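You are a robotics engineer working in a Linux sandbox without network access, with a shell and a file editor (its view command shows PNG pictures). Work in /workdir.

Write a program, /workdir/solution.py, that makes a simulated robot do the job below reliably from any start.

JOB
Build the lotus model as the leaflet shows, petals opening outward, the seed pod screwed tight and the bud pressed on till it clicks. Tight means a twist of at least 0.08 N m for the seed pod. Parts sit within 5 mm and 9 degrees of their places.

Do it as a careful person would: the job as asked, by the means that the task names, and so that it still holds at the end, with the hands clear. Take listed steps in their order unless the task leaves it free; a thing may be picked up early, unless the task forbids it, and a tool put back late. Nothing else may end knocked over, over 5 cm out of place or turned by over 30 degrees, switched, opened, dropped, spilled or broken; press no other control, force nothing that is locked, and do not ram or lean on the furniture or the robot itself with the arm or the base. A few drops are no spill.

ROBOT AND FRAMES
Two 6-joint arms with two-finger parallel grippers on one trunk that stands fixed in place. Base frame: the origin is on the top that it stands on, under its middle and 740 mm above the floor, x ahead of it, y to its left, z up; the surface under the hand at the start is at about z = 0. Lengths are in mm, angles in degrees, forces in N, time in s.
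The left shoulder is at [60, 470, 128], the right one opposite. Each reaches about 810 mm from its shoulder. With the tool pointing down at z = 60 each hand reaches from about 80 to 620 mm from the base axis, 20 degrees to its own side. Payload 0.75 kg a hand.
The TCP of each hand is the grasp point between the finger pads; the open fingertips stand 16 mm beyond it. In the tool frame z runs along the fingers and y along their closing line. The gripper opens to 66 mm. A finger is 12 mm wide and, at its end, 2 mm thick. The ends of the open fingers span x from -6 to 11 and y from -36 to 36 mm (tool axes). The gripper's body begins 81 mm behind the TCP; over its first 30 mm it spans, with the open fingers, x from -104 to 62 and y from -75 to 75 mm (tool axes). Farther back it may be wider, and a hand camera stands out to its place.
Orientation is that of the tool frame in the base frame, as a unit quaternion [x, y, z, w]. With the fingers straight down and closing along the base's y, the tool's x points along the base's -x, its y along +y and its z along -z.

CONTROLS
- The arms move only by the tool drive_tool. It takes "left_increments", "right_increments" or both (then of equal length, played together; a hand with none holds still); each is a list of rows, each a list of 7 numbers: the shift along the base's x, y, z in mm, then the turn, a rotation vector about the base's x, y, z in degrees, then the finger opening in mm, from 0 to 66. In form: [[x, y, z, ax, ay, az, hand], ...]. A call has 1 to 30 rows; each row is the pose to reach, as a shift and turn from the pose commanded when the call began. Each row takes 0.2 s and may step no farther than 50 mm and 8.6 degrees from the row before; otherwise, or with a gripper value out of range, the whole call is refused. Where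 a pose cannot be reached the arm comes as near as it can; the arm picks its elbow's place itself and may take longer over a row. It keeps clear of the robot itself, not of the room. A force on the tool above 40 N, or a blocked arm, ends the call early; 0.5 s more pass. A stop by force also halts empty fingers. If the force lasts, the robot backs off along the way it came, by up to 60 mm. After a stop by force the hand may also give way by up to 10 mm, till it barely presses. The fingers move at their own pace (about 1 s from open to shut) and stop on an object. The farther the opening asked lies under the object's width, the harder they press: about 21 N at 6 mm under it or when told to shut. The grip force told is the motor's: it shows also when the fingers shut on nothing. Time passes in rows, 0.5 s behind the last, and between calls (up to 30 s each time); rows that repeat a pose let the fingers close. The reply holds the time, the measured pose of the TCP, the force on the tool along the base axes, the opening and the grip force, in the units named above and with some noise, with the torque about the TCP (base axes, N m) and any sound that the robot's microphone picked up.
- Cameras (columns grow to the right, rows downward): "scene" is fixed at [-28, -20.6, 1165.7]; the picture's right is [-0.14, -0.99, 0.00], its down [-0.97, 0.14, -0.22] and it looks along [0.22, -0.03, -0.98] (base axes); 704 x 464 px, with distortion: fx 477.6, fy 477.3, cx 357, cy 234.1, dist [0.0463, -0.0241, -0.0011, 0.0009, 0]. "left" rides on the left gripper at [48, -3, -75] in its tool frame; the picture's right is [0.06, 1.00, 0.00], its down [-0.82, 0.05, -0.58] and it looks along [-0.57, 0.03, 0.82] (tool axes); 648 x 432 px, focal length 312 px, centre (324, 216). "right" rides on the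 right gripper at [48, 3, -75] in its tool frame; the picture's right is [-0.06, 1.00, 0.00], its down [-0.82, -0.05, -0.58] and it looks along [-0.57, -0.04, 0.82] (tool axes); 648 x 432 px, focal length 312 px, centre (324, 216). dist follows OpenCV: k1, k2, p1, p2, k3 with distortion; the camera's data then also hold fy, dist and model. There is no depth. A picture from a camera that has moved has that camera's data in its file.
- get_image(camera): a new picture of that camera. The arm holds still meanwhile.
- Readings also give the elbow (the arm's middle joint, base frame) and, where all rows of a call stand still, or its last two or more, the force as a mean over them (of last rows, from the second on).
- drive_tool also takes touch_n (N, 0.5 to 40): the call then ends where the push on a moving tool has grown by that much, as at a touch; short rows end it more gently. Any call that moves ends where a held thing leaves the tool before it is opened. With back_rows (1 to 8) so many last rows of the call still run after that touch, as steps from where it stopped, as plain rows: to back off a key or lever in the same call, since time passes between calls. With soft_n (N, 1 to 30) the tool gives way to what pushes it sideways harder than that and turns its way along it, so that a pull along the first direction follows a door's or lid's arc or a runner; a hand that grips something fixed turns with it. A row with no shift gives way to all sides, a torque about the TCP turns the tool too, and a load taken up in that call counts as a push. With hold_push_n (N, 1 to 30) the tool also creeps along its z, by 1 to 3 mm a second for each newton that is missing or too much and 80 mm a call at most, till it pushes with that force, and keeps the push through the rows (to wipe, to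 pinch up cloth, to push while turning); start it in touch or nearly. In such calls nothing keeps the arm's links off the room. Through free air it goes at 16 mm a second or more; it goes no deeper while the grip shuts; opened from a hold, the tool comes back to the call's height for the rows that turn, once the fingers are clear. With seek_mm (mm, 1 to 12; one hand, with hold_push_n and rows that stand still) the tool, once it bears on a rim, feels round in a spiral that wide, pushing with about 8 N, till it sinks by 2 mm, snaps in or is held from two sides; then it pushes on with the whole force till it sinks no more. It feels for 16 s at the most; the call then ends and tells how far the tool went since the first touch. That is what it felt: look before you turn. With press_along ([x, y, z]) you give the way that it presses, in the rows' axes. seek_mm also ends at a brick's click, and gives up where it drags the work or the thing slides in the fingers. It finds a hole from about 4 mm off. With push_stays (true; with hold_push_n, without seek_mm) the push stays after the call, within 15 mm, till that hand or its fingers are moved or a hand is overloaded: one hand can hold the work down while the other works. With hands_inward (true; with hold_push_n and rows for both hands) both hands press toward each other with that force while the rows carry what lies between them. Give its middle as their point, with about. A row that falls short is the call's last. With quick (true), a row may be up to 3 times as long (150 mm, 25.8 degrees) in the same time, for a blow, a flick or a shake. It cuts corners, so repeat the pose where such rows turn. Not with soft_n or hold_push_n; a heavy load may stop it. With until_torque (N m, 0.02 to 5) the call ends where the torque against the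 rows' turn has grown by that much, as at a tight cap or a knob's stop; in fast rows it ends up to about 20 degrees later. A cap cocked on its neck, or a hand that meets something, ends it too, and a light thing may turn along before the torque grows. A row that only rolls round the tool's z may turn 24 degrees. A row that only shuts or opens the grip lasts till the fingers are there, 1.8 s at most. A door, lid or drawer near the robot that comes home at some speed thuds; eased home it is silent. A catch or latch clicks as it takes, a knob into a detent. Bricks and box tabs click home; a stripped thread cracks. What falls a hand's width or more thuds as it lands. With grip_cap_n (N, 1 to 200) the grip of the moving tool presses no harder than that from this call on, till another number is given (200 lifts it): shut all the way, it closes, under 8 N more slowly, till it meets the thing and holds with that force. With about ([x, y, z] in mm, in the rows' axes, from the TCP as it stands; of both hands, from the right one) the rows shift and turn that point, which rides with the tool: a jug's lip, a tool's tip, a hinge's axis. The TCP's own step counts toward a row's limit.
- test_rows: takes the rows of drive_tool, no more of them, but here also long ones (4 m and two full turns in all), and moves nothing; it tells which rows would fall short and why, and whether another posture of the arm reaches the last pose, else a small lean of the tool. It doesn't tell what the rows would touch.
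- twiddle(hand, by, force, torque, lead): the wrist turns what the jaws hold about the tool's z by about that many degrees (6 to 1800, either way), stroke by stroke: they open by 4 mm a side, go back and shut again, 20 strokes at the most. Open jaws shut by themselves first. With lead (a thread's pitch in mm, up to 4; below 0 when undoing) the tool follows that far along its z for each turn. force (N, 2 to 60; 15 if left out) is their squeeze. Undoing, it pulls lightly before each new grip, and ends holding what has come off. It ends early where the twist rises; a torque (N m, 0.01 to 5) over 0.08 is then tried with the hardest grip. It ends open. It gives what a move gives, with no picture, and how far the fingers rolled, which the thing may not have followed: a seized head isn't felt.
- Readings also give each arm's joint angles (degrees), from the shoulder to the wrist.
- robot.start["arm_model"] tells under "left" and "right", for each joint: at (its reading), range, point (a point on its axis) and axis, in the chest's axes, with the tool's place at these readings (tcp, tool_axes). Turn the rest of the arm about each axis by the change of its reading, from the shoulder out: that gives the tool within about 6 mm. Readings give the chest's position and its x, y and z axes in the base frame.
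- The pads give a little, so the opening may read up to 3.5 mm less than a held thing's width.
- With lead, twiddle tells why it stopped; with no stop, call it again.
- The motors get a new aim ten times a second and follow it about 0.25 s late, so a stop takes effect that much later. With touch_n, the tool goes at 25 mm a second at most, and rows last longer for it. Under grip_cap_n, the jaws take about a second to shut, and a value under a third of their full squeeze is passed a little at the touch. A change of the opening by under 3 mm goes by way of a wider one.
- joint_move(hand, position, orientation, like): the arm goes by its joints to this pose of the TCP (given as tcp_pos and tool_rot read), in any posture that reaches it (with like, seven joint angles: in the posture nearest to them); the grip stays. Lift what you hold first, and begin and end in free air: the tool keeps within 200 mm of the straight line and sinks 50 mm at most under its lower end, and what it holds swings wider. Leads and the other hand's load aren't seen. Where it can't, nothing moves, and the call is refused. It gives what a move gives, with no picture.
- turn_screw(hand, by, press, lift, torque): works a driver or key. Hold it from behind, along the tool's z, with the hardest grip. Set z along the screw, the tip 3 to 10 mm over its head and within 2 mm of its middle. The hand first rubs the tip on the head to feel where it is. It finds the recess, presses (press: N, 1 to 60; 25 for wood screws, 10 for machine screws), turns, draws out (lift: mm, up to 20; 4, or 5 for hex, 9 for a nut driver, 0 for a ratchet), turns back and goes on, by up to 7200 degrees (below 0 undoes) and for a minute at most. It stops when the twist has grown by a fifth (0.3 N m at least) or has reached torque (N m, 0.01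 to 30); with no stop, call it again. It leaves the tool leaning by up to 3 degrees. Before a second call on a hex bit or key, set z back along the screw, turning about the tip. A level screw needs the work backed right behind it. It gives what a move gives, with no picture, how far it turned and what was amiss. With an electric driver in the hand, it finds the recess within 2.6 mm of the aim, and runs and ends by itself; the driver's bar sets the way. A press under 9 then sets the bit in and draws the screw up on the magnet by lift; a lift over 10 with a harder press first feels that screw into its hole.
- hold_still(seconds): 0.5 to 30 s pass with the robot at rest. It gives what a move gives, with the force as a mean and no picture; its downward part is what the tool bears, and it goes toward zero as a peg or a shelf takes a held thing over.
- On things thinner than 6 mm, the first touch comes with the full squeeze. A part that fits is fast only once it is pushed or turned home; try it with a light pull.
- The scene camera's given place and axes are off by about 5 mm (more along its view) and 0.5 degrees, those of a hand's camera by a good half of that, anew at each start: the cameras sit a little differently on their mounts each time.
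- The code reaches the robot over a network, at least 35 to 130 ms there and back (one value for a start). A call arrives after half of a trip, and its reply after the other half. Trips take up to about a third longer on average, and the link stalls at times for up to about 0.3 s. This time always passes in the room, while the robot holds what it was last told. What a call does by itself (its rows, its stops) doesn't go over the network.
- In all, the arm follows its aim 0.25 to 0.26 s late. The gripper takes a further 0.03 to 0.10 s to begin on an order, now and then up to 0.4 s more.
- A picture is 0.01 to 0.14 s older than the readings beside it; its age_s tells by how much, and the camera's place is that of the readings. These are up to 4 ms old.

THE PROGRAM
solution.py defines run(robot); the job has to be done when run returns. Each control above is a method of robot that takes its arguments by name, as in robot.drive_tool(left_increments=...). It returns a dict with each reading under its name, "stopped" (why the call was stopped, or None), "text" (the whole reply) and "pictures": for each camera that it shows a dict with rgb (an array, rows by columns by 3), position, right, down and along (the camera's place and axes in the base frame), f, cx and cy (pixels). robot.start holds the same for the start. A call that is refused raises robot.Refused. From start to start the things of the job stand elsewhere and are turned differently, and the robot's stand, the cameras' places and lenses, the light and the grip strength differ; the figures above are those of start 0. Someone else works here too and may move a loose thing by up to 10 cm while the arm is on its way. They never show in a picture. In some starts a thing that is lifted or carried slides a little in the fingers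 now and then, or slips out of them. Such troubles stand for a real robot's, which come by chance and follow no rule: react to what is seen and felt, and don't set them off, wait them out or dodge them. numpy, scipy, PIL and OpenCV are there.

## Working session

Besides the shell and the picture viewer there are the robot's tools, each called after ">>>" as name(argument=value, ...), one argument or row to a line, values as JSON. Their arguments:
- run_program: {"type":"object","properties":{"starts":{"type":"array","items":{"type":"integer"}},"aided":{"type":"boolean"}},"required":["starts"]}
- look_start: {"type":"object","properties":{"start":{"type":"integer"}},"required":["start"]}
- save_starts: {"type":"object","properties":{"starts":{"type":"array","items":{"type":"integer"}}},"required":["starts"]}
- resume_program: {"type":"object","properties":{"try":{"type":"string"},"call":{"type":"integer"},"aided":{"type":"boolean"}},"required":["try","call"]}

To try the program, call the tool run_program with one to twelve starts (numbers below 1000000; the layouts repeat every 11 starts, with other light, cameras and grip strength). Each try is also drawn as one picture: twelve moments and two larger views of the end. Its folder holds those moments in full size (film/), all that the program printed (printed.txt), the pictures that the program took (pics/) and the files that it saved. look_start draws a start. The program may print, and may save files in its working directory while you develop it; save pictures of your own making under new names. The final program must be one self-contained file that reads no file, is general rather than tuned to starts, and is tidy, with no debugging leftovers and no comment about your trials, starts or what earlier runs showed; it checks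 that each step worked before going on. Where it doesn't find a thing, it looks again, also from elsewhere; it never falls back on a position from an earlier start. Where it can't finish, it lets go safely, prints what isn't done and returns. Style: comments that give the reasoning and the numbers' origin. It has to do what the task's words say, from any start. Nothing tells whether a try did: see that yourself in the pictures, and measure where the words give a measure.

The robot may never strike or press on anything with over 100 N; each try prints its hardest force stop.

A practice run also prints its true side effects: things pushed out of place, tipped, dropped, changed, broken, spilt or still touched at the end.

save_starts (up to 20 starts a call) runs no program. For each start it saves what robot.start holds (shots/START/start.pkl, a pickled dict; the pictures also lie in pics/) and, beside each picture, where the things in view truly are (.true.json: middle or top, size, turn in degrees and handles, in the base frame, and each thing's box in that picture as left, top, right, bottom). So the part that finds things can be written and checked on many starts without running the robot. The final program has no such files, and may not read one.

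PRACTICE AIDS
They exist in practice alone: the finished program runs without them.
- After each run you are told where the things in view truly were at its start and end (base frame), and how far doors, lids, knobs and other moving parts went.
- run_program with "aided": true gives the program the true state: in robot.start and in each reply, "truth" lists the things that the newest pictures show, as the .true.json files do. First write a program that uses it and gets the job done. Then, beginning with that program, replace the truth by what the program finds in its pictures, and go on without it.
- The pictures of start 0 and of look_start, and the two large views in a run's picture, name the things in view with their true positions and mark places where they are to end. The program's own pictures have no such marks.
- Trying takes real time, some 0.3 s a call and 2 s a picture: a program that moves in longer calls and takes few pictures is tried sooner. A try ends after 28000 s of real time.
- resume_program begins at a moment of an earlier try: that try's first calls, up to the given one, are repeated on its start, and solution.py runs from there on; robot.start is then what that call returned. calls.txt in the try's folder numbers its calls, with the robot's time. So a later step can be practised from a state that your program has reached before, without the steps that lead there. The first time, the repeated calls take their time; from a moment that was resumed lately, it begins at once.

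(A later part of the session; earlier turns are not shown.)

```bash
cd /workdir; cat src/75_plan.py src/90_job.py
```

```text
# ---------------------------------------------------------------- planning

class Joint:
    """How a part goes into the model: what carries it, its seats there, and the way that its foot takes.

    `mouth` is the foot's height above the seat where it enters, and `bite` the depth from which it is surely in.
    The way's points are given from the mouth, and kept in the seat's frame.
    """

    def __init__(self, carrier, seats, mouth, way=((0, 0, 24), (0, 0, 6)), bite=2.2):
        self.carrier, self.seats, self.mouth, self.bite = carrier, seats, mouth, bite
        self.way = [np.add(point, Z * mouth) for point in way]


HOLE_DEPTH, SLOT_DEPTH = 19.6, 12      # as far as the parts go in
JOINTS = {"leaf": Joint("base", [pose((*HOLES["leaf"], BASE_TOP - HOLE_DEPTH))], HOLE_DEPTH, bite=3),
          "stem": Joint("base", [pose((*HOLES["stem"], BASE_TOP - HOLE_DEPTH)) @ turned(Z, 60 * k) for k in range(6)], HOLE_DEPTH),
          "ring": Joint("stem", [pose(Z * HUB_TOP)], POST_TOP - HUB_TOP, [(0, 0, 28), (0, 0, 6)]),
          "pod": Joint("stem", [pose(Z * POST_TOP)], STUD_TOP - POST_TOP, bite=0.8),       # the thread stops it 1.7 mm in
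          "large": Joint("stem", [slot @ pose(Z * -SLOT_DEPTH) for slot in SLOTS["large"]], SLOT_DEPTH, [(6, 0, 24), (0, 0, 6)]),
          # The stamens overhang the inner slots, so a small petal comes in aslant.
          "small": Joint("stem", [slot @ pose(Z * -SLOT_DEPTH) for slot in SLOTS["small"]], SLOT_DEPTH, [(10, 0, 28), (3.5, 0, 6)]),
          "stalk": Joint("base", [pose((*HOLES["stalk"], BASE_TOP - HOLE_DEPTH))], HOLE_DEPTH, bite=3),
          "bud": Joint("stalk", [pose(Z * STALK_SHOULDER)], STALK_TOP - STALK_SHOULDER)}
STAND_OFF, LIFT = 48, 30               # how far back a hand waits and looks; how far a part is lifted straight up
HANDOVER = 5                           # the cost of passing a part from hand to hand
MEETING_TURNS = np.array([spin(Z * yaw) @ spin(X * tilt) @ spin(Y * roll)
                          for yaw in (0, -30, 30) for tilt in (0, -25, 25) for roll in range(0, 360, 30)])
MEETING_PLACES = np.array(list(itertools.product((220, 310, 400), (-200, -100, 0, 100, 200), (150, 240))), float)


class Planner:
    """Finds the chain of grasps that takes one kind of part from where it is into the model."""

    def __init__(self, room, kind):
        self.room, self.kind, self.joint = room, kind, JOINTS[kind]
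        self.carrier = room.the(self.joint.carrier)
        taken = [thing.pose[:2, 3] for thing in room.things if thing.kind == kind and thing.holder is self.carrier]
        seats = [seat for seat in self.joint.seats if all(norm(seat[:2, 3] - at) > 7 for at in taken)]
        spins = range(0, 360, 15) if kind in NECKS and kind != "stem" else (0,)
        self.seats = np.array([seat @ turned(Z, yaw) for seat in seats for yaw in spins])
        self.rated = {}
        # A part that stands askew in its seat is out of the way by the time it is fitted anew.
        self.astray = [thing for thing in room.things if thing.kind == kind and not thing.holder and thing.middle[2] > 30]

    def fittings(self, arm, held, grasp):
        """The cost of each free seat for this arm, with the part at the pose `held` in its hand."""
        if grasp.fitting is None:
            return np.full(len(self.seats), np.inf)
        places, back = self.carrier.place() @ self.seats, inverse(held)
        costs = grasp.fitting + self.room.postures(arm, places @ back, grasp.opening - 3, skip=self.astray, margin=1.0)
        for k in np.flatnonzero(np.isfinite(costs)):
            above = places[k] @ pose(self.joint.way[0]) @ back
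            costs[k] += self.room.postures(arm, [above], grasp.width, (self.kind, held), self.astray)[0] / 2
        return costs

    def best_seat(self, arm, held, grasp):
        """The easiest seat from which the hand also gets out again, with its cost."""
        costs = self.fittings(arm, held, grasp)
        for k in np.argsort(costs)[:np.isfinite(costs).sum()]:
            joints = arm.joints_for(self.carrier.place() @ self.seats[k] @ inverse(held))
            if self.room.way_out(arm, joints, grasp.opening - 3, STAND_OFF, self.astray, 0.5):
                return costs[k], self.seats[k]
        return np.inf, None

    def finish_cost(self, arm, grasp):
        if (arm, grasp.name) not in self.rated:
            self.rated[arm, grasp.name] = self.best_seat(arm, inverse(grasp.tool), grasp)[0]
        return self.rated[arm, grasp.name]

    def meeting(self, giver, held, hold, grasp):
        """Where the giver can offer the part for this grasp of the other hand: (cost, the giver's joint angles)."""
        taker, between = self.room.partner(giver), held @ grasp.tool
        # The line from wrist to wrist is laid about along the line from shoulder to shoulder.
        across = unit(Z - between[:3, 2])
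        aside = unit(np.cross(across, between[:3, 2] + 0.01 * X + 0.02 * Y))
        tools = np.tile(np.eye(4), (len(MEETING_PLACES), len(MEETING_TURNS), 1, 1))
        tools[..., :3, :3] = MEETING_TURNS @ np.array([giver.side * aside, -giver.side * across, -np.cross(aside, across)])
        tools[..., :3, 3] = MEETING_PLACES[:, None]
        tools = tools.reshape(-1, 4, 4)
        ours, theirs = giver.joints_for(tools), taker.joints_for(tools @ between)
        waiting = taker.joints_for(tools @ between @ pose(Z * -STAND_OFF))
        costs = (strain(ours) + strain(theirs) + strain(waiting) / 2 + strain(giver.joints_for(tools @ pose(Z * -STAND_OFF))) / 2
                 + np.nan_to_num(abs(ours - giver.joints).max(1) + abs(theirs[:, 5])) / 200 + tools[:, 2, 3] / 300
                 + ramp(np.linalg.norm(tools[:, :2, 3] - self.room.the("base").middle[:2], axis=1), 190, 110))    # not over the model
        best = np.argsort(costs)[:min(60, np.isfinite(costs).sum())]
        for arm, joints, opening, load in ((giver, ours, hold.opening, (self.kind, held)), (taker, theirs, grasp.opening, None),
                                           (taker, waiting, grasp.opening, None)):
            if len(best):
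                best = best[self.room.clearance(arm, joints[best], opening, load) > 18]
        return (costs[best[0]] / 2, ours[best[0]]) if len(best) else (np.inf, None)

    def relay(self, giver, held, hold, further=True):
        """The best next handover: (cost to the end, the other hand's grasp, the giver's joint angles).

        If the other hand can't fit the part, it holds it for the giver to take it anew.
        """
        taker, best = self.room.partner(giver), (np.inf, None, None)
        fitting = [(HANDOVER + grasp.cost + self.finish_cost(taker, grasp), grasp, False) for grasp in grasps(self.kind)]
        passing = [(2 * HANDOVER + grasp.cost, grasp, True) for grasp in grasps(self.kind) if further]
        tries = 0
        for cost, grasp, again in sorted(fitting + passing, key=lambda option: option[0]):
            if cost + 2 >= best[0] or tries > (6 if best[1] else 30):
                break
            if hands_clear(held @ grasp.tool, hold.opening, grasp.opening):
                if again:
                    if grasp.name not in self.rated.setdefault(taker, {}):
                        self.rated[taker][grasp.name] = self.relay(taker, inverse(grasp.tool), grasp, further=False)[0]
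                    cost += self.rated[taker][grasp.name] - HANDOVER
                if cost < best[0]:
                    tries += 1
                    extra, joints = self.meeting(giver, held, hold, grasp)
                    best = min(best, (cost + extra, grasp, joints), key=lambda option: option[0])
        return best

    def picks(self, arm, thing, skip, margin):
        """The grasps by which this arm can take the part up, with their costs."""
        found = []
        for opening, group in itertools.groupby(sorted(grasps(self.kind), key=lambda grasp: grasp.opening), lambda grasp: grasp.opening):
            group = list(group)
            tools = thing.place() @ np.array([grasp.tool for grasp in group])
            costs = self.room.postures(arm, tools, opening, skip=skip, margin=margin)
            for failed in self.room.mishaps:
                alike = ramp(np.einsum("nij,ij->n", tools[:, :3, :3], failed[:3, :3]), 2.6, 3)      # within 35 degrees
                costs += (1.5 + 4 * alike) * (np.linalg.norm(tools[:, :3, 3] - failed[:3, 3], axis=1) < 30)
            tools[:, 2, 3] += LIFT
            costs += strain(arm.joints_for(tools)) / 2
            found += [(cost + grasp.cost, grasp) for cost, grasp in zip(costs, group) if np.isfinite(cost)]
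        return found

    def first_step(self, things):
        """Which of these parts to take up, and how: (arm, part, grasp, what the fingers may brush)."""
        light = [thing for thing in self.room.things if thing.kind in BLADES and thing.holder is None]
        for brushed, margin in (([], 0.8), (light, -1.0)):
            options = []
            for arm in self.room.arms:
                partner = self.room.partner(arm)
                passed = min(min(self.finish_cost(each, grasp) for grasp in grasps(self.kind)) + count * HANDOVER
                             for each, count in ((partner, 1), (arm, 2)))
                options += [(cost + min(self.finish_cost(arm, grasp), passed), cost, arm, thing, grasp)
                            for thing in things for cost, grasp in self.picks(arm, thing, [thing] + brushed, margin)]
            best, tries = (np.inf, None), 0
            for hope, cost, arm, thing, grasp in sorted(options, key=lambda option: option[0]):
                if hope + 2.5 >= best[0] or tries > (3 if best[1] else 25):
                    break
                if self.room.way_out(arm, arm.joints_for(thing.place() @ grasp.tool), grasp.opening, STAND_OFF, brushed, margin):
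                    onward = self.finish_cost(arm, grasp)
                    if onward > HANDOVER + 3:
                        onward, tries = min(onward, self.relay(arm, inverse(grasp.tool), grasp)[0]), tries + 1
                    best = min(best, (cost + onward, (arm, thing, grasp, brushed)), key=lambda option: option[0])
            if best[1]:
                DEBUG('plan', best[1][0].name, best[1][1].middle.round(), best[1][2].name, cost=best[0], brushed=len(brushed))
                return best[1]
        raise Failed("no way was found to take up the %s" % NAMES[self.kind])


# ---------------------------------------------------------------- the job

ORDER = ["leaf", "stem", "ring", "pod"] + ["large"] * 6 + ["small"] * 6 + ["stalk", "bud"]       # as on the leaflet
TALL = ("base", "leaf", "stem", "stalk")
TABLE = np.array([(0, -680, 0), (660, 680, 150)])


def less(kinds, things):
    """The list of kinds with one entry struck out for each of the things."""
    return list((collections.Counter(kinds) - collections.Counter(thing.kind for thing in things)).elements())


class Builder:
    def __init__(self, robot):
        self.link = Link(robot)
        self.room = Room(self.link)
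        self.hands = Hands(self.room)
        self.doubted = []               # mounted parts that are to be looked at from all sides

    def mounted(self):
        return [thing for thing in self.room.things if thing.seat is not None]

    def undone(self):
        return less(ORDER, self.mounted())

    def missing(self):
        """The kinds of the parts whose place is not known."""
        return less(["base"] + ORDER, self.room.things)

    def find(self, views, low, high):
        things = self.room.things
        for tall in (True, False):
            wanted = [kind for kind in self.missing() if (kind in TALL) == tall]
            if wanted:
                things += search(wanted, views, things, np.maximum(low, TABLE[0]), np.minimum(high, [*TABLE[1, :2], 150 if tall else 80]))
        DEBUG('found; missing', self.missing())

    def take_stock(self):
        room, views = self.room, survey(self.link)
        points = calibrate(room.arms, views)
        for arm in room.arms:
            arm.white = table_colour([view for view in views if view.arm is arm])
        room.things.append(find_leaflet(points, views))
        room.things += search(["left tray", "right tray", *TALL], views, room.things, *TABLE)
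        self.find(views, *TABLE)
        # The table stands in a corner of the room, and the trays keep their places on it.
        trays = np.array([thing.pose[:3, 3] for thing in room.things if "tray" in thing.kind])
        room.table, room.right_wall, room.back_wall = trays[:, 2].mean(), trays[:, 1].min() - 405, trays[:, 0].mean() + 400
        DEBUG('stock', *['%s %s %.2f' % (t.kind, t.middle.round().astype(int).tolist(), t.support) for t in room.things[3:]])

    def tour(self, arm, stops):
        """Pictures from those of the joint angles that the arm can get to."""
        room, views = self.room, []
        room.park(room.partner(arm))
        if not room.held_by(arm):
            arm.gap = 66
        for joints in stops:
            if within_range(joints) and room.clearance(arm, joints, 66, room.load(arm), other=room.partner(arm))[0] > 14:
                room.travel(arm, joints, rest=2)
                views.append(self.link.look(arm))
        return views

    def photograph(self, spot, distance, count):
        """Pictures of a spot from several sides, by the free hand that gets round it best."""
        tours = [(arm, self.room.viewpoints(arm, spot, distance, count)) for arm in self.room.arms if not self.room.held_by(arm)]
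        return self.tour(*max(tours, key=lambda option: len(option[1]) - norm(option[0].shoulder - spot) / 300))

    def look_for(self, spot):
        """Looks for the missing parts round a spot: a part that is moved or falls stays within some 100 mm."""
        spot = np.clip(spot * [1, 1, 0], (100, -560, 0), (520, 560, 0))
        self.find(self.photograph(spot, 290, 5), spot - [170, 170, 0], spot + 170)

    def look_everywhere(self):
        views = [view for arm in self.room.arms for view in self.tour(arm, [arm.joints_for(mirrored(arm, *place)) for place in SURVEY])]
        self.find(views, *TABLE)
        if self.missing() and self.room.the("base"):
            self.look_for(self.room.the("base").middle)

    def inspect(self, things):
        """Looks at the model from all sides; those of the things that don't sit right count as loose or missing again."""
        room, base = self.room, self.room.the("base")
        views = self.photograph(base.middle + Z * 60, 300, 5)
        model = [thing for thing in room.things if base in thing.carriers()]
        posts = {thing: PLAY for thing in model if thing.holder is base and thing not in things}
        fit({base: [5, 5, 2, 0.3, 0.3, 3], **posts}, views, room.things, COARSE + (0.6,))
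        DEBUG('inspect base', base.support)
        if base.support < 0.4:
            rest = [thing for thing in room.things if thing not in model]
            for found in search(["base"], views, rest, base.middle * [1, 1, 0] - [220, 220, 0], base.middle + [220, 220, 40]):
                # Once parts stand in its holes, its two ends are told apart by how it lay before.
                flip = 180 * (len(model) > 1 and found.pose[:3, 0] @ base.pose[:3, 0] < 0)
                base.pose = found.pose @ turned(Z, flip)
                fit({base: [3, 3, 1, 0.3, 0.3, 2], **posts}, views, room.things, WIDE)
            if base.support < 0.4:
                raise Failed("the base was not found again")
        for thing in sorted(things, key=lambda each: ORDER.index(each.kind)):
            thing.pose = thing.seat
            fit({thing: SEATED}, best_views(views, thing, room.things, 3) or views, room.things, WIDE)
            DEBUG_VIEW('inspect %s %d' % (thing.kind, things.index(thing)), best_views(views, thing, room.things, 2), [thing], room.things)
            bears_others = any(other.holder is thing for other in model)
            if thing.support < 0.33 and thing.seen > 40 and not bears_others:
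                room.things.remove(thing)
            elif not sits_right(thing) and thing.support > 0.55 and not bears_others:
                thing.pass_to(None)
        self.doubted = []
        if self.missing():
            self.find(views, base.middle * [1, 1, 0] - [220, 220, 0], base.middle + 220)

    def loose(self, kind):
        return [thing for thing in self.room.things if thing.kind == kind and thing.seat is None]

    def mount(self, kind):
        room = self.room
        if not self.loose(kind) or not room.the("base"):
            self.look_everywhere()
        loose = self.loose(kind)
        if not loose or not room.the("base"):
            raise Failed("the %s was not found" % NAMES[kind if room.the("base") else "base"])
        planner = Planner(room, kind)
        thing = next((thing for thing in loose if thing.holder), None)
        if thing is None:
            arm, thing, grasp, brushed = planner.first_step(loose)
            self.hands.pick(arm, thing, grasp, brushed)
        for _ in range(4):
            arm = thing.holder
            cost, seat = planner.best_seat(arm, thing.pose, thing.grasp)
            onward, grasp, joints = planner.relay(arm, thing.pose, thing.grasp) if cost > HANDOVER + 3 else (np.inf, None, None)
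            DEBUG('next', arm.name, fit=cost, relay=onward, grasp=grasp and grasp.name, at=grasp and arm.tool_at(joints)[:3, 3].round())
            if onward < cost:
                self.hands.hand_over(arm, thing, grasp, joints)
            elif seat is not None:
                if not Fitting(self.hands, arm, thing, seat).run():
                    self.doubted.append(thing)
                return
        raise Failed("the %s can't be fitted as it is held" % NAMES[kind])

    def recover(self, lost, start_afresh):
        """Gets the hands clear, finds out what they still hold, and looks again for what has gone astray."""
        room, astray = self.room, []
        for thing in room.things:
            if isinstance(thing.holder, Thing) and thing.seat is None:       # left between two strokes
                thing.pass_to(None)
        for arm in sorted(room.arms, key=lambda each: room.held_by(each) is not None):
            thing = room.held_by(arm)
            arm.relax(0 if thing else max(arm.gap, arm.opening + 10), grip_cap_n=200)
            if thing and arm.opening < EMPTY:
                thing.pass_to(None)
                astray.append(thing)
            elif thing and (start_afresh or thing is lost):
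                self.hands.set_down(arm, thing)
                astray.append(thing)
            elif not thing and room.clearance(arm, arm.joints, arm.opening, other=room.partner(arm))[0] < 15:
                self.hands.draw_back(arm)
        if lost and (lost.kind == "base" or lost.seat is not None):
            self.inspect([thing for thing in self.mounted() if thing is lost])
        elif lost and lost not in astray:
            astray.append(lost)
        for thing in astray:
            room.things.remove(thing)
            self.look_for(thing.middle)

    def build(self):
        """Mounts part after part, and at the end looks the whole model over."""
        in_a_row, checks = 0, 2
        for _ in range(70):
            CHECKPOINT('before_%s' % (self.undone() + ['end'])[0], self)
            try:
                if self.doubted:
                    self.inspect(self.doubted)
                elif self.undone():
                    self.mount(self.undone()[0])
                    in_a_row = 0
                elif checks:
                    checks -= 1
                    self.inspect(self.mounted())
                    checks *= bool(self.undone())
                else:
                    return
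            except Failed as trouble:
                DEBUG('TROUBLE', trouble, trace=True)
                in_a_row += 1
                if in_a_row > 9:
                    raise
                with contextlib.suppress(Failed):       # the next attempt shows what is still amiss
                    self.recover(trouble.thing if isinstance(trouble, Lost) else None, in_a_row % 3 == 0)

    def stand_back(self):
        """Sets down whatever is still held and takes both hands away from the model."""
        for arm in self.room.arms:
            with contextlib.suppress(Failed):
                if self.room.held_by(arm):
                    self.hands.set_down(arm, self.room.held_by(arm))
        for arm in self.room.arms * 2:                  # one may have to wait for the other
            with contextlib.suppress(Failed):
                self.room.park(arm)


def run(robot):
    builder = Builder(robot)
    try:
        builder.take_stock()
        builder.build()
    except Failed as trouble:
        print("Stopped: %s." % trouble)
    finally:
        builder.stand_back()
    undone = collections.Counter(builder.undone())
    print("Not mounted: " + ", ".join("%s (%d)" % (NAMES[kind], count) for kind, count in undone.items()) if undone else "The lotus is built.")
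```

```bash
cd /workdir; cat src/80_hands.py
```

```text
# ---------------------------------------------------------------- handling the parts

class Lost(Failed):
    """The pictures do not show a part where it should be."""

    def __init__(self, thing):
        super().__init__("the %s is not where it was" % NAMES[thing.kind])
        self.thing = thing


BORNE_OUT = 0.45                       # right poses get a support of 0.55 to 0.95, wrong ones seldom as much as this
WIDE, NEAR = COARSE[1:] + (0.6,), COARSE[3:] + (0.6,)
# How far a pose may be off (x, y, z, turns).  In the hand a part slides along the pads and swivels between them.
LYING, IN_HAND, STEADY = [4, 4, 1.5, 3, 3, 4], [2, 1, 2, 4, 8, 4], [0.7, 0.5, 0.7, 2, 3, 2]
SLIPS = np.array([(0, 0, 0, 0, 0, 0), (0, 0, 0, 0, 7, 0), (0, 0, 0, 0, -7, 0), (0, 0, 6, 0, 0, 0), (0, 0, 2, 0, 18, 0),
                  (0, 0, 2, 0, -18, 0), (0, 0, 0, 0, 0, 16), (0, 0, 0, 0, 0, -16), (0, 0, 2, 14, 0, 0), (0, 0, 2, -14, 0, 0),
                  (0, 0, 4, 0, 35, 0), (0, 0, 4, 0, -35, 0)], float)
EMPTY = 1.2                            # fingers that shut further hold nothing: a petal keeps them 2.8 mm apart


class Hands:
    """Takes parts up, passes them on and lets them go, each time by sight."""

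    def __init__(self, room):
        self.room, self.link = room, room.link

    def sight(self, thing, views, spread, slips=SLIPS[:1], loose=()):
        """Fits a part to pictures, from further first guesses if it fits badly; tells whether they bear it out."""
        if isinstance(thing.holder, Arm) and thing.holder.opening < EMPTY:
            raise Lost(thing)
        first, fits = thing.pose, []
        for slip in slips:
            thing.pose = turned_about(first, FINGERTIPS, slip)
            fit({thing: spread}, views, self.room.things, WIDE, loose=loose)
            fits.append((thing.support - 0.03 * slip.any(), thing.pose))
            if thing.support > 0.72:
                break
        thing.support, thing.pose = max(fits, key=lambda option: option[0])
        DEBUG('  sight', thing.kind, [round(each[0], 2) for each in fits], moved=moved(thing, first))
        DEBUG_VIEW('sight ' + thing.kind, views, [thing], self.room.things)
        if thing.support < BORNE_OUT:
            thing.pose = first
        return thing.support >= BORNE_OUT

    def approach(self, arm, thing, grasp, brushed):
        """Brings the open fingers round the part, after a look from close by."""
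        room = self.room

        def way_in(length):
            path = room.way_out(arm, arm.joints_for(thing.place() @ grasp.tool), grasp.opening, length, brushed, -1.5)
            if path is None:
                raise Failed("no room to reach the %s" % NAMES[thing.kind])
            return path[-1]

        arm.gap = max(grasp.opening, 50)                 # wide open, the fingers hide less
        room.travel(arm, way_in(STAND_OFF), rest=2)
        # In the other hand it is turned as that hand saw it, but the two arms' ideas of a place differ by up to 3 mm.
        if not self.sight(thing, [self.link.look(arm)], [2.5, 2.5, 2.5, 2, 2, 2] if thing.holder else LYING):
            raise Lost(thing)
        goal, near = thing.place() @ grasp.tool, arm.tool_at(way_in(26))
        arm.gap = grasp.opening
        arm.slide(near, speed=0.4, rest=2)
        arm.settle(near, FINGERTIPS, (2, 3, 2), 2)
        arm.slide(goal, speed=0.2, free=False)
        blocked = norm(twist_between(goal, arm.tool)[:3]) > 6          # then trimming would only press harder
        off = arm.settle(goal, FINGERTIPS, (1.5, 1.0, 2), 0 if blocked else 4)
        DEBUG('  at grasp', off, twist_between(goal, arm.tool))
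        if off > 2.5:
            raise Failed("the fingers did not get round the %s" % NAMES[thing.kind])

    def close_on(self, arm, thing, grasp):
        """Shuts the fingers; they draw the part to their middle and square it up."""
        arm.relax(0)
        DEBUG('  gripped', grasp.name, opening=arm.opening, width=grasp.width)
        if not max(EMPTY, grasp.width - 6) < arm.opening < grasp.width + 4:
            arm.grip(grasp.opening)
            raise Failed("the fingers did not close on the %s" % NAMES[thing.kind])
        thing.pass_to(arm)
        point, closing = apply(thing.pose, grasp.point), thing.pose[:3, :3] @ grasp.tool[:3, 1]
        thing.pose, thing.grasp = turned_about(thing.pose, point, np.r_[-point * Y, np.cross(closing, Y) / RAD]), grasp

    def pick(self, arm, thing, grasp, brushed):
        self.room.park(self.room.partner(arm))
        self.room.mishaps.append(thing.place() @ grasp.tool)        # struck out again once it has worked
        self.approach(arm, thing, grasp, brushed)
        self.close_on(arm, thing, grasp)
        arm.slide(shifted(arm.tool, Z * LIFT), rest=2)
        self.sight(thing, [self.link.look(arm)], IN_HAND, SLIPS)
        self.room.mishaps.pop()

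    def drag(self, arm, thing, touch, shift):
        """Draws a petal over the table under the shut fingertips, which grip it better than the table does."""
        self.room.park(self.room.partner(arm))
        self.approach(arm, thing, touch, [thing])
        pressed = shifted(thing.place() @ touch.tool, Z * -3.5)        # some 5 N
        arm.slide(pressed, shifted(pressed, shift), speed=0.12, free=False)
        thing.pose = shifted(thing.pose, shift)
        self.draw_back(arm)

    def hand_over(self, giver, thing, grasp, joints):
        room, taker, hold = self.room, self.room.partner(giver), thing.grasp
        if room.clearance(giver, joints, giver.opening, room.load(giver), other=taker)[0] < 20:
            room.park(taker)
        room.travel(giver, joints, rest=2)
        giver.relax()
        self.sight(thing, [self.link.look(giver)], IN_HAND, SLIPS)
        if not hands_clear(thing.pose @ grasp.tool, hold.opening, grasp.opening, 2):
            raise Failed("the %s has shifted in the hand" % NAMES[thing.kind])
        CHECKPOINT('offer', self)
        self.approach(taker, thing, grasp, [])
        self.close_on(taker, thing, grasp)
        giver.grip(hold.opening)
        giver.slide(giver.tool @ pose(Z * -STAND_OFF), rest=2)
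        views = [self.link.look(taker), self.link.look(giver)]
        self.sight(thing, views, IN_HAND, SLIPS, loose=views[1:])

    def draw_back(self, arm):
        """Takes an open hand straight out from between the parts."""
        for margin in (0.5, -1.5, -np.inf):
            path = self.room.way_out(arm, arm.joints, arm.opening, STAND_OFF, margin=margin)
            if path:
                return arm.follow(path, 0.25, rest=2)
        raise Failed("the %s hand can't draw back" % arm.name)

    def set_down(self, arm, thing):
        """Puts a part on a free piece of the table, as low and as upright as it can be held."""
        room, shape = self.room, thing.shape
        spots = np.array([(x, y * arm.side, 0.0) for x in range(140, 460, 35) for y in range(0, 560, 35)])
        others = np.vstack([apply(each.place(), each.shape.skin(12)[0]) for each in room.things if each is not thing])
        free = np.minimum(cKDTree(others[:, :2]).query(spots[:, :2])[0], 75)
        spots = spots[np.argsort(np.linalg.norm(spots - (280, 260 * arm.side, 0), axis=1) / 12 - free)[:6]]
        tools, costs = [], []
        for spot, yaw, pitch in itertools.product(spots, range(0, 360, 45), range(-30, 76, 15)):
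            held = hand_pose(spot * 0, yaw, pitch) @ thing.pose
            middle, lowest = apply(held, shape.centre), apply(held, shape.corners)[..., 2].min()
            tools.append(hand_pose(spot - middle * [1, 1, 0] + Z * (room.table + 2.5 - lowest), yaw, pitch))
            costs.append((middle[2] - lowest) / 10 if thing.kind in BLADES else angle_between(held[:3, 2], Z) / 4)
        above = np.array([shifted(tool, Z * LIFT) for tool in tools])
        costs += room.postures(arm, tools, thing.grasp.opening) + room.postures(arm, above, arm.opening, room.load(arm), margin=8)
        if not np.isfinite(costs).any():
            raise Failed("no place was found to set the %s down" % NAMES[thing.kind])
        room.park(room.partner(arm))
        room.travel(arm, arm.joints_for(above[np.argmin(costs)]))
        arm.slide(tools[np.argmin(costs)], speed=0.15, free=False)
        arm.relax(thing.grasp.opening - 3)
        thing.pass_to(None)
        self.draw_back(arm)


# ---------------------------------------------------------------- putting a part in

# A mouth catches a part from about 1 mm off, while sight errs by 0.4 mm and a move by 0.7 mm.  So the first
# pecks aim at its middle, and later ones go round it in case sight is further off.
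PECKS = [0 * X] * 3 + [1.1 * flat(90 + 144 * k) for k in range(5)] + [0 * X] + [2 * flat(90 + 154 * k) for k in range(7)]
PLAY = [0.3, 0.3, 0.4, 1.2, 1.2, 1.5]  # how a stem or stalk moves in its hole
SEATED = [1, 1, 2.5, 4, 4, 4]
MODEL_SEEN = 0.4
TIGHT = 0.12                           # N m: the 0.08 asked for, and a margin for the motors' rough sense of torque
POD_REACH = 522                        # with the fingers straight down over the stem an arm gives out at about 550 mm


def sits_right(thing):
    """Well within the 5 mm and 9 degrees that the job allows."""
    off = inverse(thing.seat) @ thing.pose
    turn = norm(turn_of(off[:3, :3])) if thing.kind in BLADES else angle_between(off[:3, 2], Z)
    DEBUG('  sits', thing.kind, thing.support, thing.seen, off[:3, 3], turn_of(off[:3, :3]))
    return norm(off[:3, 3]) < 3.5 and turn < 7.5


class Fitting:
    """One attempt to put a held part into its seat, while the other hand's camera watches from the side."""

    def __init__(self, hands, arm, thing, seat):
        self.hands, self.room, self.link = hands, hands.room, hands.link
        self.arm, self.thing, self.seat, self.joint = arm, thing, seat, JOINTS[thing.kind]
        self.base, self.carrier = self.room.the("base"), self.room.the(self.joint.carrier)
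        self.riders = [other for other in self.room.things if other.holder is self.carrier and other.kind == "pod"]
        self.watcher, self.shift = None, np.zeros(3)
        self.drag = self.way_nearer() if thing.kind == "stem" else 0 * X

    def tool_for(self, foot):
        """The tool's pose that puts the part upright with its foot at this point of the seat's frame."""
        return self.carrier.place() @ self.seat @ pose(foot) @ inverse(self.thing.pose)

    def foot(self):
        """Where the part's foot is, in the seat's frame."""
        return (inverse(self.carrier.place() @ self.seat) @ self.thing.place())[:3, 3]

    def way_nearer(self):
        """How to shift the base, by 40 mm at most, so that an arm can screw the pod on from straight above."""
        hole = (self.base.pose @ self.seat)[:3, 3]
        rim = apply(self.base.pose, lathe([(100, 6), (100, 20)], 96, squash=0.76).reshape(-1, 3))
        shifts = np.array([0 * X] + [length * flat(angle) for length in (10, 20, 30, 40) for angle in range(90, 271, 15)])
        free = self.room.gaps(rim + shifts[:, None], np.zeros(len(rim)), self.room.model())
        far = cdist((hole + shifts)[:, :2], [arm.shoulder[:2] for arm in self.room.arms]).min(1)
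        costs = np.maximum(far - POD_REACH, 0) + 0.3 * np.linalg.norm(shifts, axis=1) + shifts.any(1) * (5 + 25 * ramp(free, 6, 2))
        return shifts[costs.argmin()]

    def take_places(self):
        """The working hand goes above the seat, and the other to where it sees the part come down."""
        arm, room, thing, other = self.arm, self.room, self.thing, self.room.partner(self.arm)
        room.park(other)
        room.travel(arm, arm.joints_for(self.tool_for(self.joint.way[0])))
        at_mouth, seated = (arm.joints_for(self.tool_for(Z * height)) for height in (self.joint.mouth, 0))
        last = arm.joints_for(shifted(arm.tool_at(seated), self.drag))
        busy = [at_mouth, arm.joints, seated, last] + (room.way_out(arm, last, 44, STAND_OFF, margin=-np.inf) or [])[-1:]
        if thing.kind == "pod":
            busy += [np.r_[joints[:5], roll] for joints in (seated, busy[-1]) for roll in range(-165, 166, 30)]
        where, points = arm.tool_at(at_mouth) @ thing.pose, thing.shape.skin(4)[0]
        low = points[points[:, 2] < 16]
        points = np.vstack([low[::max(1, len(low) // 20)], thing.shape.probes[thing.shape.probes[:, 2] < 60]])
        face = where[:3, :3] @ BLADES[thing.kind].cut(0.4, [0])[1] if thing.kind in BLADES else None
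        post = room.lookout(other, apply(where, points), busy, face)
        DEBUG('lookout', post, drag=self.drag)
        if post is not None:
            self.watcher, other.gap = other, 66
            room.travel(other, post)
        self.link.drive({each: [each.joints - each.sag(each.joints)] * 3 for each in room.arms}, free=False)

    def look(self):
        views = [self.link.look(arm) for arm in (self.arm, self.watcher) if arm]
        for view in views[1:]:
            view.shift = self.shift
        return views

    def watch(self, views, spread, shifted_by=0.7, rounds=NEAR, riders=()):
        """Fits part and model to the same pictures, so that the arms' and the cameras' errors drop out."""
        model = {self.carrier: PLAY, self.base: np.multiply([1, 1, 0.6, 0.1, 0.1, 0.6], shifted_by)}
        spreads = {self.thing: spread, **model} if spread else model
        DEBUG_FIRSTS(spreads)
        fit(spreads, views, self.room.things, rounds, riders or self.riders, views[1:])
        self.shift = views[-1].shift
        DEBUG('  watch', *['%.2f' % thing.support for thing in spreads], foot=self.foot(), held=moved(list(spreads)[0], _LAST['firsts'][0]), base=moved(self.base, _LAST['firsts'][-1])[[0, 1, 2, 5]], shift=self.shift.round(1))
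        DEBUG_VIEW('watch ' + self.thing.kind, views, list(spreads), self.room.things)

    def locate(self):
        """The part may have slid on the way here, and the model may have been moved."""
        views, model = self.look(), self.room.model()
        firsts = self.base.pose, self.carrier.pose
        self.watch(views, None, 4, COARSE, model)
        DEBUG('  model', joint_support(model))
        if joint_support(model) < MODEL_SEEN:
            self.base.pose, self.carrier.pose = firsts
            raise Lost(self.base)
        if not self.hands.sight(self.thing, views, IN_HAND, SLIPS, views[1:]):
            raise Lost(self.thing)
        self.watch(views, STEADY)

    def follow(self):
        """Like locate, for a part that has only been touched."""
        views = self.look()
        self.hands.sight(self.thing, views, IN_HAND, SLIPS[:3], views[1:])
        self.watch(views, STEADY)
        if self.thing.support < BORNE_OUT - 0.1:
            raise Lost(self.thing)

    def move(self, *feet, **options):
        return self.arm.slide(*[self.tool_for(foot) for foot in feet], speed=0.08, **options)

    def is_in(self, depth):
        foot = self.foot()
        return foot[2] < self.joint.mouth - depth and norm(foot[:2]) < 3.5

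    def enter(self):
        """Pecks at the mouth, lightly and without sliding on it, till the part goes in."""
        mouth, poise = self.joint.mouth, self.joint.way[-1]
        for count, aim in enumerate(PECKS):
            self.move(aim + poise, rest=1)
            if count % 2 or not count or self.thing.kind in BLADES:
                self.follow()
            self.move(aim + Z * (mouth + 2), aim + Z * (mouth - 4.5), free=False)
            DEBUG('  peck', count, aim[:2], felt=self.foot())
            if self.foot()[2] < mouth - self.joint.bite / 2:
                self.follow()
                if self.is_in(self.joint.bite) and (self.thing.kind in ("pod", "bud") or self.push_home()):
                    return
            self.withdraw(2)
        raise Failed("the %s would not go in" % NAMES[self.thing.kind])

    def withdraw(self, height):
        """Straight up, till the foot is that high above the mouth."""
        rise = self.joint.mouth + height - self.foot()[2]
        if rise > 3:
            self.arm.slide(shifted(self.arm.tool, Z * rise), speed=0.1, free=False)

    def push_home(self):
        """The parts slide in freely, so a few newtons will do."""
        self.move(Z * -1.5, free=False)
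        for _ in range(3):
            self.follow()
            if self.is_in(self.joint.mouth - 1.6):
                return True
            self.arm.lean_on(self.tool_for(Z * max(-1, self.foot()[2] - 4)))
        return False

    def clicked(self):
        return self.thing.kind == "bud" and any(sound in self.link.heard for sound in ("click", "snap"))

    def click_home(self):
        """Presses harder by some 4 N at a time, up to about 35 N; the bud mostly snaps on at 5 to 8."""
        self.move(Z * -1, free=False)
        for _ in range(9):
            DEBUG('  pressing', self.foot(), self.link.heard)
            if self.clicked():
                return
            self.arm.lean_on(self.tool_for(Z * (self.foot()[2] - 3)))
        if not self.clicked():
            raise Failed("the bud did not click")

    def watch_pod(self, height):
        """The pod stays on the stud, however the hand has risen or sunk round it."""
        self.thing.holder, self.thing.pose = self.carrier, self.seat @ pose(Z * height)
        self.watch(self.look(), [0.4, 0.4, 1.2, 1, 1, 0.1], 1.5)
        return float(np.clip(self.foot()[2], 0, self.joint.mouth))

    def regrip(self, height):
        """Opens, rolls the wrist back and takes hold again, lightly and right on the pod's axis; tells its height."""
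        arm, thing = self.arm, self.thing
        arm.relax(44, grip_cap_n=200)
        arm.follow([np.r_[arm.joints[:5], -150]], rest=1)
        height = self.watch_pod(height)
        upright = self.carrier.place() @ self.seat @ pose(Z * height)
        goal = min((upright @ turned(Z, yaw) @ thing.grasp.tool for yaw in range(360)), key=lambda tool: -tool[:3, 0] @ arm.tool[:3, 0])
        with contextlib.suppress(Failed):       # near its full stretch the arm gets only so close
            arm.settle(goal, FINGERTIPS, (0.9, 1.5, 1.5), 4)
        arm.relax(0, grip_cap_n=8)
        if abs(arm.opening - thing.grasp.width) > 5:
            raise Lost(thing)
        return height

    def screw_home(self):
        """Turns the pod down in strokes of the wrist, some eight of 300 degrees, and then tightens it."""
        arm, height, stops = self.arm, self.foot()[2], 0
        for stroke in range(16):
            aims = [np.r_[arm.aim[:5], each[5]] for each in arm.paced([np.r_[arm.joints[:5], 150]])]
            stopped = self.link.drive({arm: aims}, free=False, may_stop=True, until_torque=0.06)["stopped"]
            DEBUG('  stroke', stroke, arm.joints[5], height, arm.opening, arm.tool[2, 3])
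            height, stops = max(0, height - 0.7), (stops + 1) * bool(stopped)       # the thread's pitch is 1 mm
            if stopped and (self.watch_pod(height) < 1.5 or stops > 2):
                break
            height = self.regrip(height)
        else:
            raise Failed("the seed pod does not come down on its thread")
        CHECKPOINT('snug', self)
        for _ in range(4):
            reply = self.link.call("twiddle", hand=arm.name, by=60, force=15, torque=TIGHT, lead=1.0)
            DEBUG('  twiddle', reply['stopped'])
            arm.forget_aim()
            arm.grip(44, grip_cap_n=200)
            if "rose to the torque" in str(reply["stopped"]):
                return
        raise Failed("the seed pod does not get tight")

    def run(self):
        """Tells whether the pictures show the part in its seat afterwards."""
        arm, thing = self.arm, self.thing
        self.take_places()
        CHECKPOINT('hover', self)
        self.locate()
        self.link.heard, fast = "", False
        try:
            self.enter()
            fast = thing.kind in ("pod", "bud")
            if fast:
                self.screw_home() if thing.kind == "pod" else self.click_home()
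        except Failed as trouble:
            DEBUG('  fitting failed', trouble, fast, trace=True)
            if not (fast or self.clicked()):
                self.withdraw(4)
                self.move(self.joint.way[0])
                raise
            # Lifting a part that has caught would draw its carrier out of the base.
            thing.flaw = None if self.clicked() else str(trouble)
        if self.drag.any():
            start = arm.tool
            arm.slide(shifted(start, self.drag), speed=0.08, free=False)
            self.base.pose = shifted(self.base.pose, (arm.tool - start)[:3, 3] * [1, 1, 0])
        arm.relax(thing.grasp.opening - 3, grip_cap_n=200)
        thing.holder, thing.pose, thing.seat = self.carrier, self.seat, self.seat
        self.hands.draw_back(arm)
        self.watch(self.look(), SEATED, 4 if self.drag.any() or thing.kind == "pod" else 1.5, WIDE)
        return sits_right(thing) and thing.support > BORNE_OUT
```

```bash
cd /workdir; cat dev.py; cat exp/dry.py; cat exp/d3.py; cat exp/d4.py; cat exp/ed.py; cat exp/st.py; ls runs
```

```text
# ======================= development only
import pickle as _pk, time as _time, os as _os, traceback as _tb
np.set_printoptions(precision=2, suppress=True, linewidth=170)
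_REC = None; _LOG = None
def DEBUG(tag, *a, trace=False, **k):
    if trace: k['where'] = ' < '.join('%s:%d' % (f.name, f.lineno) for f in _tb.extract_tb(_sys.exc_info()[2])[::-1][:5])
    t = '%4d %5.0f' % (_REC.n, _REC.t) if _REC else ''
    print(t, tag, *[np.round(x, 2) if isinstance(x, (float, np.floating)) else x for x in a], *['%s=%s' % (n, np.round(v, 2) if isinstance(v, (float, np.floating)) else v) for n, v in k.items()], flush=True, file=_LOG)
class Recorder:
    def __init__(s, robot):
        global _REC, _LOG
        _LOG = open('log.txt', 'w')
        s._r = robot; s.start = robot.start; s.Refused = robot.Refused; s.n = 0; s.t = robot.start.get('time', 0); _REC = s
        s._f = open('rec.pkl', 'wb'); _pk.dump(robot.start, s._f); s.truth = robot.start.get('truth'); s.seen = set(robot.start)
    def __getattr__(s, name):
        def f(**kw):
            r = getattr(s._r, name)(**kw); s.n += 1; s.t = r.get('time', s.t); s.truth = r.get('truth', s.truth)
            o = {k: v for k, v in r.items() if k != 'text'}
            if 'pictures' in o: o['pictures'] = {c: dict(p, rgb=cv2.imencode('.png', p['rgb'], [cv2.IMWRITE_PNG_COMPRESSION, 1])[1]) for c, p in o['pictures'].items()}
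            _pk.dump((name, kw, o), s._f); s._f.flush()
            extra = {k: v for k, v in r.items() if k not in s.seen and k not in ('taken', 'truth', 'pictures') and 'allow a turn' not in k and 'mean force' not in k and 'so far' not in k}
            if extra or r['stopped']: DEBUG('   reply', name, r['stopped'], extra)
            return r
        return f
def checkpoint(name, obj):
    _publish()
    link = obj.link if hasattr(obj, 'link') else obj; r = link.robot; link.robot = None
    _os.makedirs('ck', exist_ok=True); _pk.dump((_REC.n, obj), open(name + '.ck', 'wb')); link.robot = r
class _U(_pk.Unpickler):
    def find_class(s, m, n): return globals()[n] if n in globals() and isinstance(globals()[n], type) else super().find_class(m, n)
def restore(path, robot=None):
    n, obj = _U(open(path, 'rb')).load(); link = obj.link if hasattr(obj, 'link') else obj; link.robot = robot
    if robot is not None: robot.n = n
    return obj
import sys as _sys, types as _types
def _publish():
    m = _sys.modules.setdefault('S', _types.ModuleType('S'))
    for k, v in list(globals().items()):
        if isinstance(v, type) and v.__module__ in (__name__, 'S'): v.__module__ = 'S'; setattr(m, k, v)

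def records(run):
    f = open('/workdir/runs/%s/rec.pkl' % run, 'rb'); start = _pk.load(f)
    def gen():
        while True:
            try: name, kw, r = _pk.load(f)
            except EOFError: return
            yield name, kw, r
    return start, gen()
def unpack(r):
    if 'pictures' in r: r = dict(r, pictures={c: dict(p, rgb=cv2.imdecode(p['rgb'], 1)) for c, p in r['pictures'].items()})
    return r
class Replay:
    class Refused(Exception): pass
    def __init__(s, run): s.start, s.g = records(run); s.n = 0
    def __getattr__(s, name):
        def f(**kw):
            n, k, r = next(s.g); s.n += 1
            assert n == name, (s.n, n, name)
            return unpack(r)
        return f
def all_views(run, link, first=0, skip=0):
    """views of a recorded run with the calibration of link; dict call number -> View"""
    start, g = records(run); out = {}
    for a in link.arms: a.read(start)
    for n, (name, kw, r) in enumerate(g, first + 1):
        if 'left_tcp_pos' in r:
            for a in link.arms: a.read(r)
        if name == 'get_image' and kw['camera'] != 'scene' and n > skip:
            a = link.arms[HANDS.index(kw['camera'])]; out[n] = View(a, unpack(r)['pictures'][a.name]); out[n].truth = r.get('truth')
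    return out

class Fake:
    """replays the first n calls of a run, then moves ideally and repeats the last picture"""
    class Refused(Exception): pass
    def __init__(s, run, n): s.rp = Replay(run); s.start = s.rp.start; s.left = n; s.last = s.start; s.pic = dict(s.start['pictures']); s.moved = False; s.aim = {}; s.width = {h: 0 for h in HANDS}
    def __getattr__(s, name):
        def f(**kw):
            if s.left > 0:
                s.left -= 1; r = getattr(s.rp, name)(**kw)
                if 'left_tcp_pos' in r: s.last = r
                return r
            if name == 'get_image': return dict(stopped=None, pictures=s.pic)
            r = dict(s.last); r['stopped'] = None; r['text'] = ''; s.moved = True
            for h in HANDS:
                rows = kw.get(h + '_increments')
                if rows:
                    sh = np.array([60, 470 if h == 'left' else -470, 128.]); j = np.array(r[h + '_joint angles'])[READ_SLOTS] * READ_SIGNS[h]; A = Arm.__new__(Arm); A.shoulder = sh; A.extra_friction = 0; T0 = chain(sh, s.aim.get(h, j - A.sag(j)))[0]; prev = T0
                    for row in rows:
                        T = nudged(T0, np.array(row[:6])); d = twist_between(prev, T); prev = T
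                        assert norm(d[:3]) <= 50 and norm(d[3:]) <= 8.6, d
                        s.aim[h] = unchain(sh, T); to = s.aim[h] + A.sag(j); j = np.clip(j, to - A.friction(j), to + A.friction(j)); T = chain(sh, j)[0]
                    q = np.zeros(7); q[READ_SLOTS] = j * READ_SIGNS[h]
                    r.update({h + '_joint angles': list(q), h + '_tcp_pos': list(T[:3, 3]), h + '_tool_rot': list(Rotation.from_matrix(T[:3, :3]).as_quat()), h + '_opening': rows[-1][6] or s.width[h]})
                    r['time'] += 0.2 * len(rows) + 0.5
            s.last = r; return r
        return f

_LAST = {}; NOVIEW = False
def DEBUG_FIT(things, views, normal, shifts):
    _LAST['shifts'] = shifts
    c = np.linalg.inv(normal)
    for i, t in enumerate(things): t.doubt = np.sqrt(np.diag(c))[6 * i:6 * i + 6]
def DEBUG_FIRSTS(spreads): _LAST['firsts'] = [t.pose for t in spreads]
def moved(thing, first):
    at = FINGERTIPS if isinstance(thing.holder, Arm) else apply(first, thing.shape.centre)
    return np.r_[apply(thing.pose @ inverse(first), at) - at, twist_between(first, thing.pose)[3:]].round(1)
def DEBUG_VIEW(tag, view, things, others=()):
    if _REC is None: return
    if isinstance(view, list): return [DEBUG_VIEW(tag + ' ' + v.arm.name[0], v, things, others) for v in view]
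    if NOVIEW: return
    im = cv2.resize(view.rgb, None, fx=2, fy=2, interpolation=cv2.INTER_CUBIC)
    for th in things:
        T = shifted(th.place(view), view.shift * (view.arm not in th.carriers())); p, a, k = th.shape.outline(apply(inverse(T), view.eye), 1.5); P = apply(T, p)
        ok = view.frames(P); ok[ok] = unhidden(view.eye, (P + 2 * unit(view.eye - P))[ok], blockers(view, [o for o in others if o is not th]))
        for q, kk in zip(view.project(P[ok]) * 2 + .5, k[ok]): im[int(q[1] + .5):int(q[1] + 2.5), int(q[0] + .5):int(q[0] + 2.5)] = [(255, 0, 0), (0, 0, 255), (0, 255, 255)][kk]
    _os.makedirs('dv', exist_ok=True); cv2.imwrite('dv/%04d_%s.jpg' % (_REC.n, tag.replace(' ', '_')), im[..., ::-1], [cv2.IMWRITE_JPEG_QUALITY, 88])
def CHECKPOINT(name, obj):
    if _REC: checkpoint('ck/%04d_%s' % (_REC.n, name), obj)

_run = run
def dev_run(robot):
    import resource
    robot = Recorder(robot)
    try: _run(robot)
    except Exception: _tb.print_exc(file=_LOG); print(_tb.format_exc()[-300:])
    DEBUG('END', cpu=_time.process_time(), mb=resource.getrusage(0).ru_maxrss // 1024)
run = dev_run
_recover = Builder.recover
def _logged(s, *a):
    try: _recover(s, *a)
    except Failed as e: DEBUG('TROUBLE in recover', e, trace=True); raise
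Builder.recover = _logged

VERBOSE = False
def DEBUG_FIND(*a, **k):
    if VERBOSE: DEBUG(*a, **k)
import runpy,sys,os
os.makedirs('/tmp/dry',exist_ok=True); os.chdir('/tmp/dry')
g=runpy.run_path('/workdir/solution.py'); G=g['run'].__globals__
real=G['fit']; fake=G['Fake'](sys.argv[1],int(sys.argv[2]))
def fit(spreads,views,others,rounds=(),riders=(),loose=(),**k):
    if fake.left>0 or not fake.moved: return real(spreads,views,others,rounds,riders,loose,**k)
    for t in list(spreads)+list(riders): t.support,t.seen=.9,200
G['fit']=fit; G['DEBUG_VIEW']=lambda *a,**k:0
close=G['Hands'].close_on
def close_on(s,arm,thing,grasp): fake.width[arm.name]=grasp.width-1; close(s,arm,thing,grasp)
G['Hands'].close_on=close_on
G["Fitting"].screw_home=lambda s:0; G["Fitting"].click_home=lambda s:0
G["run"](fake)
from g4 import *
import time,S,os
S.DEBUG=lambda *a,**k:0
def room_of(s):
    link,known=pickle.load(open('/tmp/known%d.pkl'%s,'rb'))
    room=Room(link)
    for t in known: room.things.append(Thing(t.kind,t.pose))
    trays=np.array([t.pose[:3,3] for t in room.things if 'tray' in t.kind]); room.table=trays[:,2].mean(); room.right_wall,room.back_wall=trays[:,1].min()-405,trays[:,0].mean()+400
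    for a in room.arms: a.joints=a.joints_for(mirrored(a,*HOME)); a.opening=66
    return room
short=lambda g:g.name.replace('across ','a').replace('round ','r').replace(' ',',')
if __name__=='__main__':
  for s in map(int,sys.argv[1:]):
    room=room_of(s); out=[]; t0=time.process_time()
    for kind in ['leaf','stem','ring','pod']+['large']*6+['small']*6+['stalk','bud']:
        ts=[t for t in room.things if t.kind==kind and t.holder is None]
        if not ts: continue
        t1=time.process_time(); P=Planner(room,kind)
        try:
            arm,t,g,br=P.first_step(ts); txt='%s %s%s %s'%(kind,arm.name[0],'!'*bool(br),short(g))
            for n in range(4):
                c=P.finish_cost(arm,g)
                if c<=HANDOVER+3: break
                c2,g2,j=P.relay(arm,inverse(g.tool),g)
                if c<=c2: break
                txt+=' >%s %s'%(arm.tool_at(j)[:3,3].round().astype(int).tolist() if 0 else '',short(g2)); arm,g=room.partner(arm),g2
            c,seat=P.best_seat(arm,inverse(g.tool),g); txt+=' %s%.1f'%(arm.name[0],c)
        except Failed as e: t=ts[0]; seat=None; txt='%s FAIL'%kind
        if seat is None: seat=P.seats[0]
        out.append(txt+' (%.0fs)'%(time.process_time()-t1))
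        t.holder,t.pose=P.carrier,seat
        if kind=='stem':
            F=Fitting.__new__(Fitting); F.base=P.carrier; F.seat=seat; F.room=room; d=F.way_nearer(); F.base.pose=shifted(F.base.pose,d); out.append('drag %s'%d.round())
    print('L',s%11,'%.0fs'%(time.process_time()-t0),'; '.join(o for o in out if os.environ.get('V') or 'FAIL' in o or '!' in o or 'drag' in o or '22,' in o or ',3 ' in o or 'pod' in o),flush=True)
import os
from d3 import *
for s in map(int,sys.argv[1:]):
    room=room_of(s)
    for t in room.things:
        if t.kind in BLADES:
            P=Planner.__new__(Planner); P.room=room; P.kind=t.kind
            same=[o for o in room.things if o.kind==t.kind]
            res=[]
            for skip,margin in (([t],.8),([o for o in room.things if o.kind in BLADES and (o.kind=='large' or t.kind=='small')],.8),([o for o in room.things if o.kind in BLADES],-1)):
                f=[(c,g) for arm in room.arms for c,g in P.picks(arm,t,skip,margin)]
                res.append('%3d %-18s'%(len(f),'%.1f %s'%min((c,short(g)) for c,g in f) if f else ''))
            sp=apply(t.pose,BLADES[t.kind].spine[[0,50,100]]); rad=min(norm((sp[1]-a.shoulder)[:2]) for a in room.arms)
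            if 'v' in os.environ.get('V','') or res[0].startswith('  0') or float(res[0].split()[1])>4:
                print('L',s%11,t.kind,t.middle.round(),'r %.0f'%rad,'tab z %.0f mid z %.0f tip z %.0f'%(t.pose[2,3],sp[1,2],sp[2,2]),'head %.0f'%heading(sp[2]-sp[0]),'roll %.0f'%(np.degrees(np.arcsin(t.pose[2,1]))),'|',' | '.join(res))
def sub(f,a,b):
    f='/workdir/src/'+f; s=open(f).read(); assert s.count(a)==1,(f,a,s.count(a)); open(f,'w').write(s.replace(a,b))
"""st.py run : outcome of picks, handovers, fittings; troubles"""
import sys,glob,re,collections
picks=collections.defaultdict(list); fits=collections.defaultdict(list)
for f in sorted(glob.glob('/workdir/runs/%s_*/log.txt'%sys.argv[1])):
    L=open(f).read().splitlines(); s=f.split('start')[1].split('/')[0]; cur=None
    for i,l in enumerate(L):
        w=l.split()
        if len(w)<3: continue
        if w[2]=='plan':
            g=re.search(r'\] (.*) cost',l).group(1).split(); cur=(g[0],g[-1] if g[0] in('tab','across') else g[1],'!'*(not l.endswith('=0')),'skew' if g[0]=='across' and len(g)==7 and g[2]!='0' else ''); n=w[0]
        elif cur and w[2]=='next': picks[cur].append('ok'); cur=None
        elif cur and w[2]=='TROUBLE': picks[cur].append('%s@%s:%s'%(s,n,' '.join(w[3:10]).split(' where')[0][:34])); cur=None
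        if w[2]=='lookout': pk=0; start=w[0]
        if w[2]=='peck': pk+=1
        if w[2]=='sits' and 'watch' in L[i-1]: fits[w[3]].append(pk)
for k in sorted(picks): v=picks[k]; print(k,v.count('ok'),'/',len(v),[x for x in v if x!='ok' and 'cut short' not in x], sum('cut short' in x for x in v),'cut')
for k,v in fits.items(): print(k,len(v),dict(sorted(collections.Counter(v).items())))
002_start5
003_start0
004_start2
004_start6
004_start9
005_start2
005_start6
006_start0
006_start6
006_start9
007_start0
007_start2
007_start6
008_start0
008_start2
008_start6
009_start11
009_start12
009_start13
009_start14
009_start15
009_start16
009_start17
009_start18
009_start19
009_start20
009_start21
010_start22
010_start27
011_start22
011_start24
011_start27
012_start22
012_start24
013_start22
013_start25
013_start27
014_start23
014_start26
014_start29
014_start30
014_start32
014_start35
014_start36
014_start38
015_start38
```

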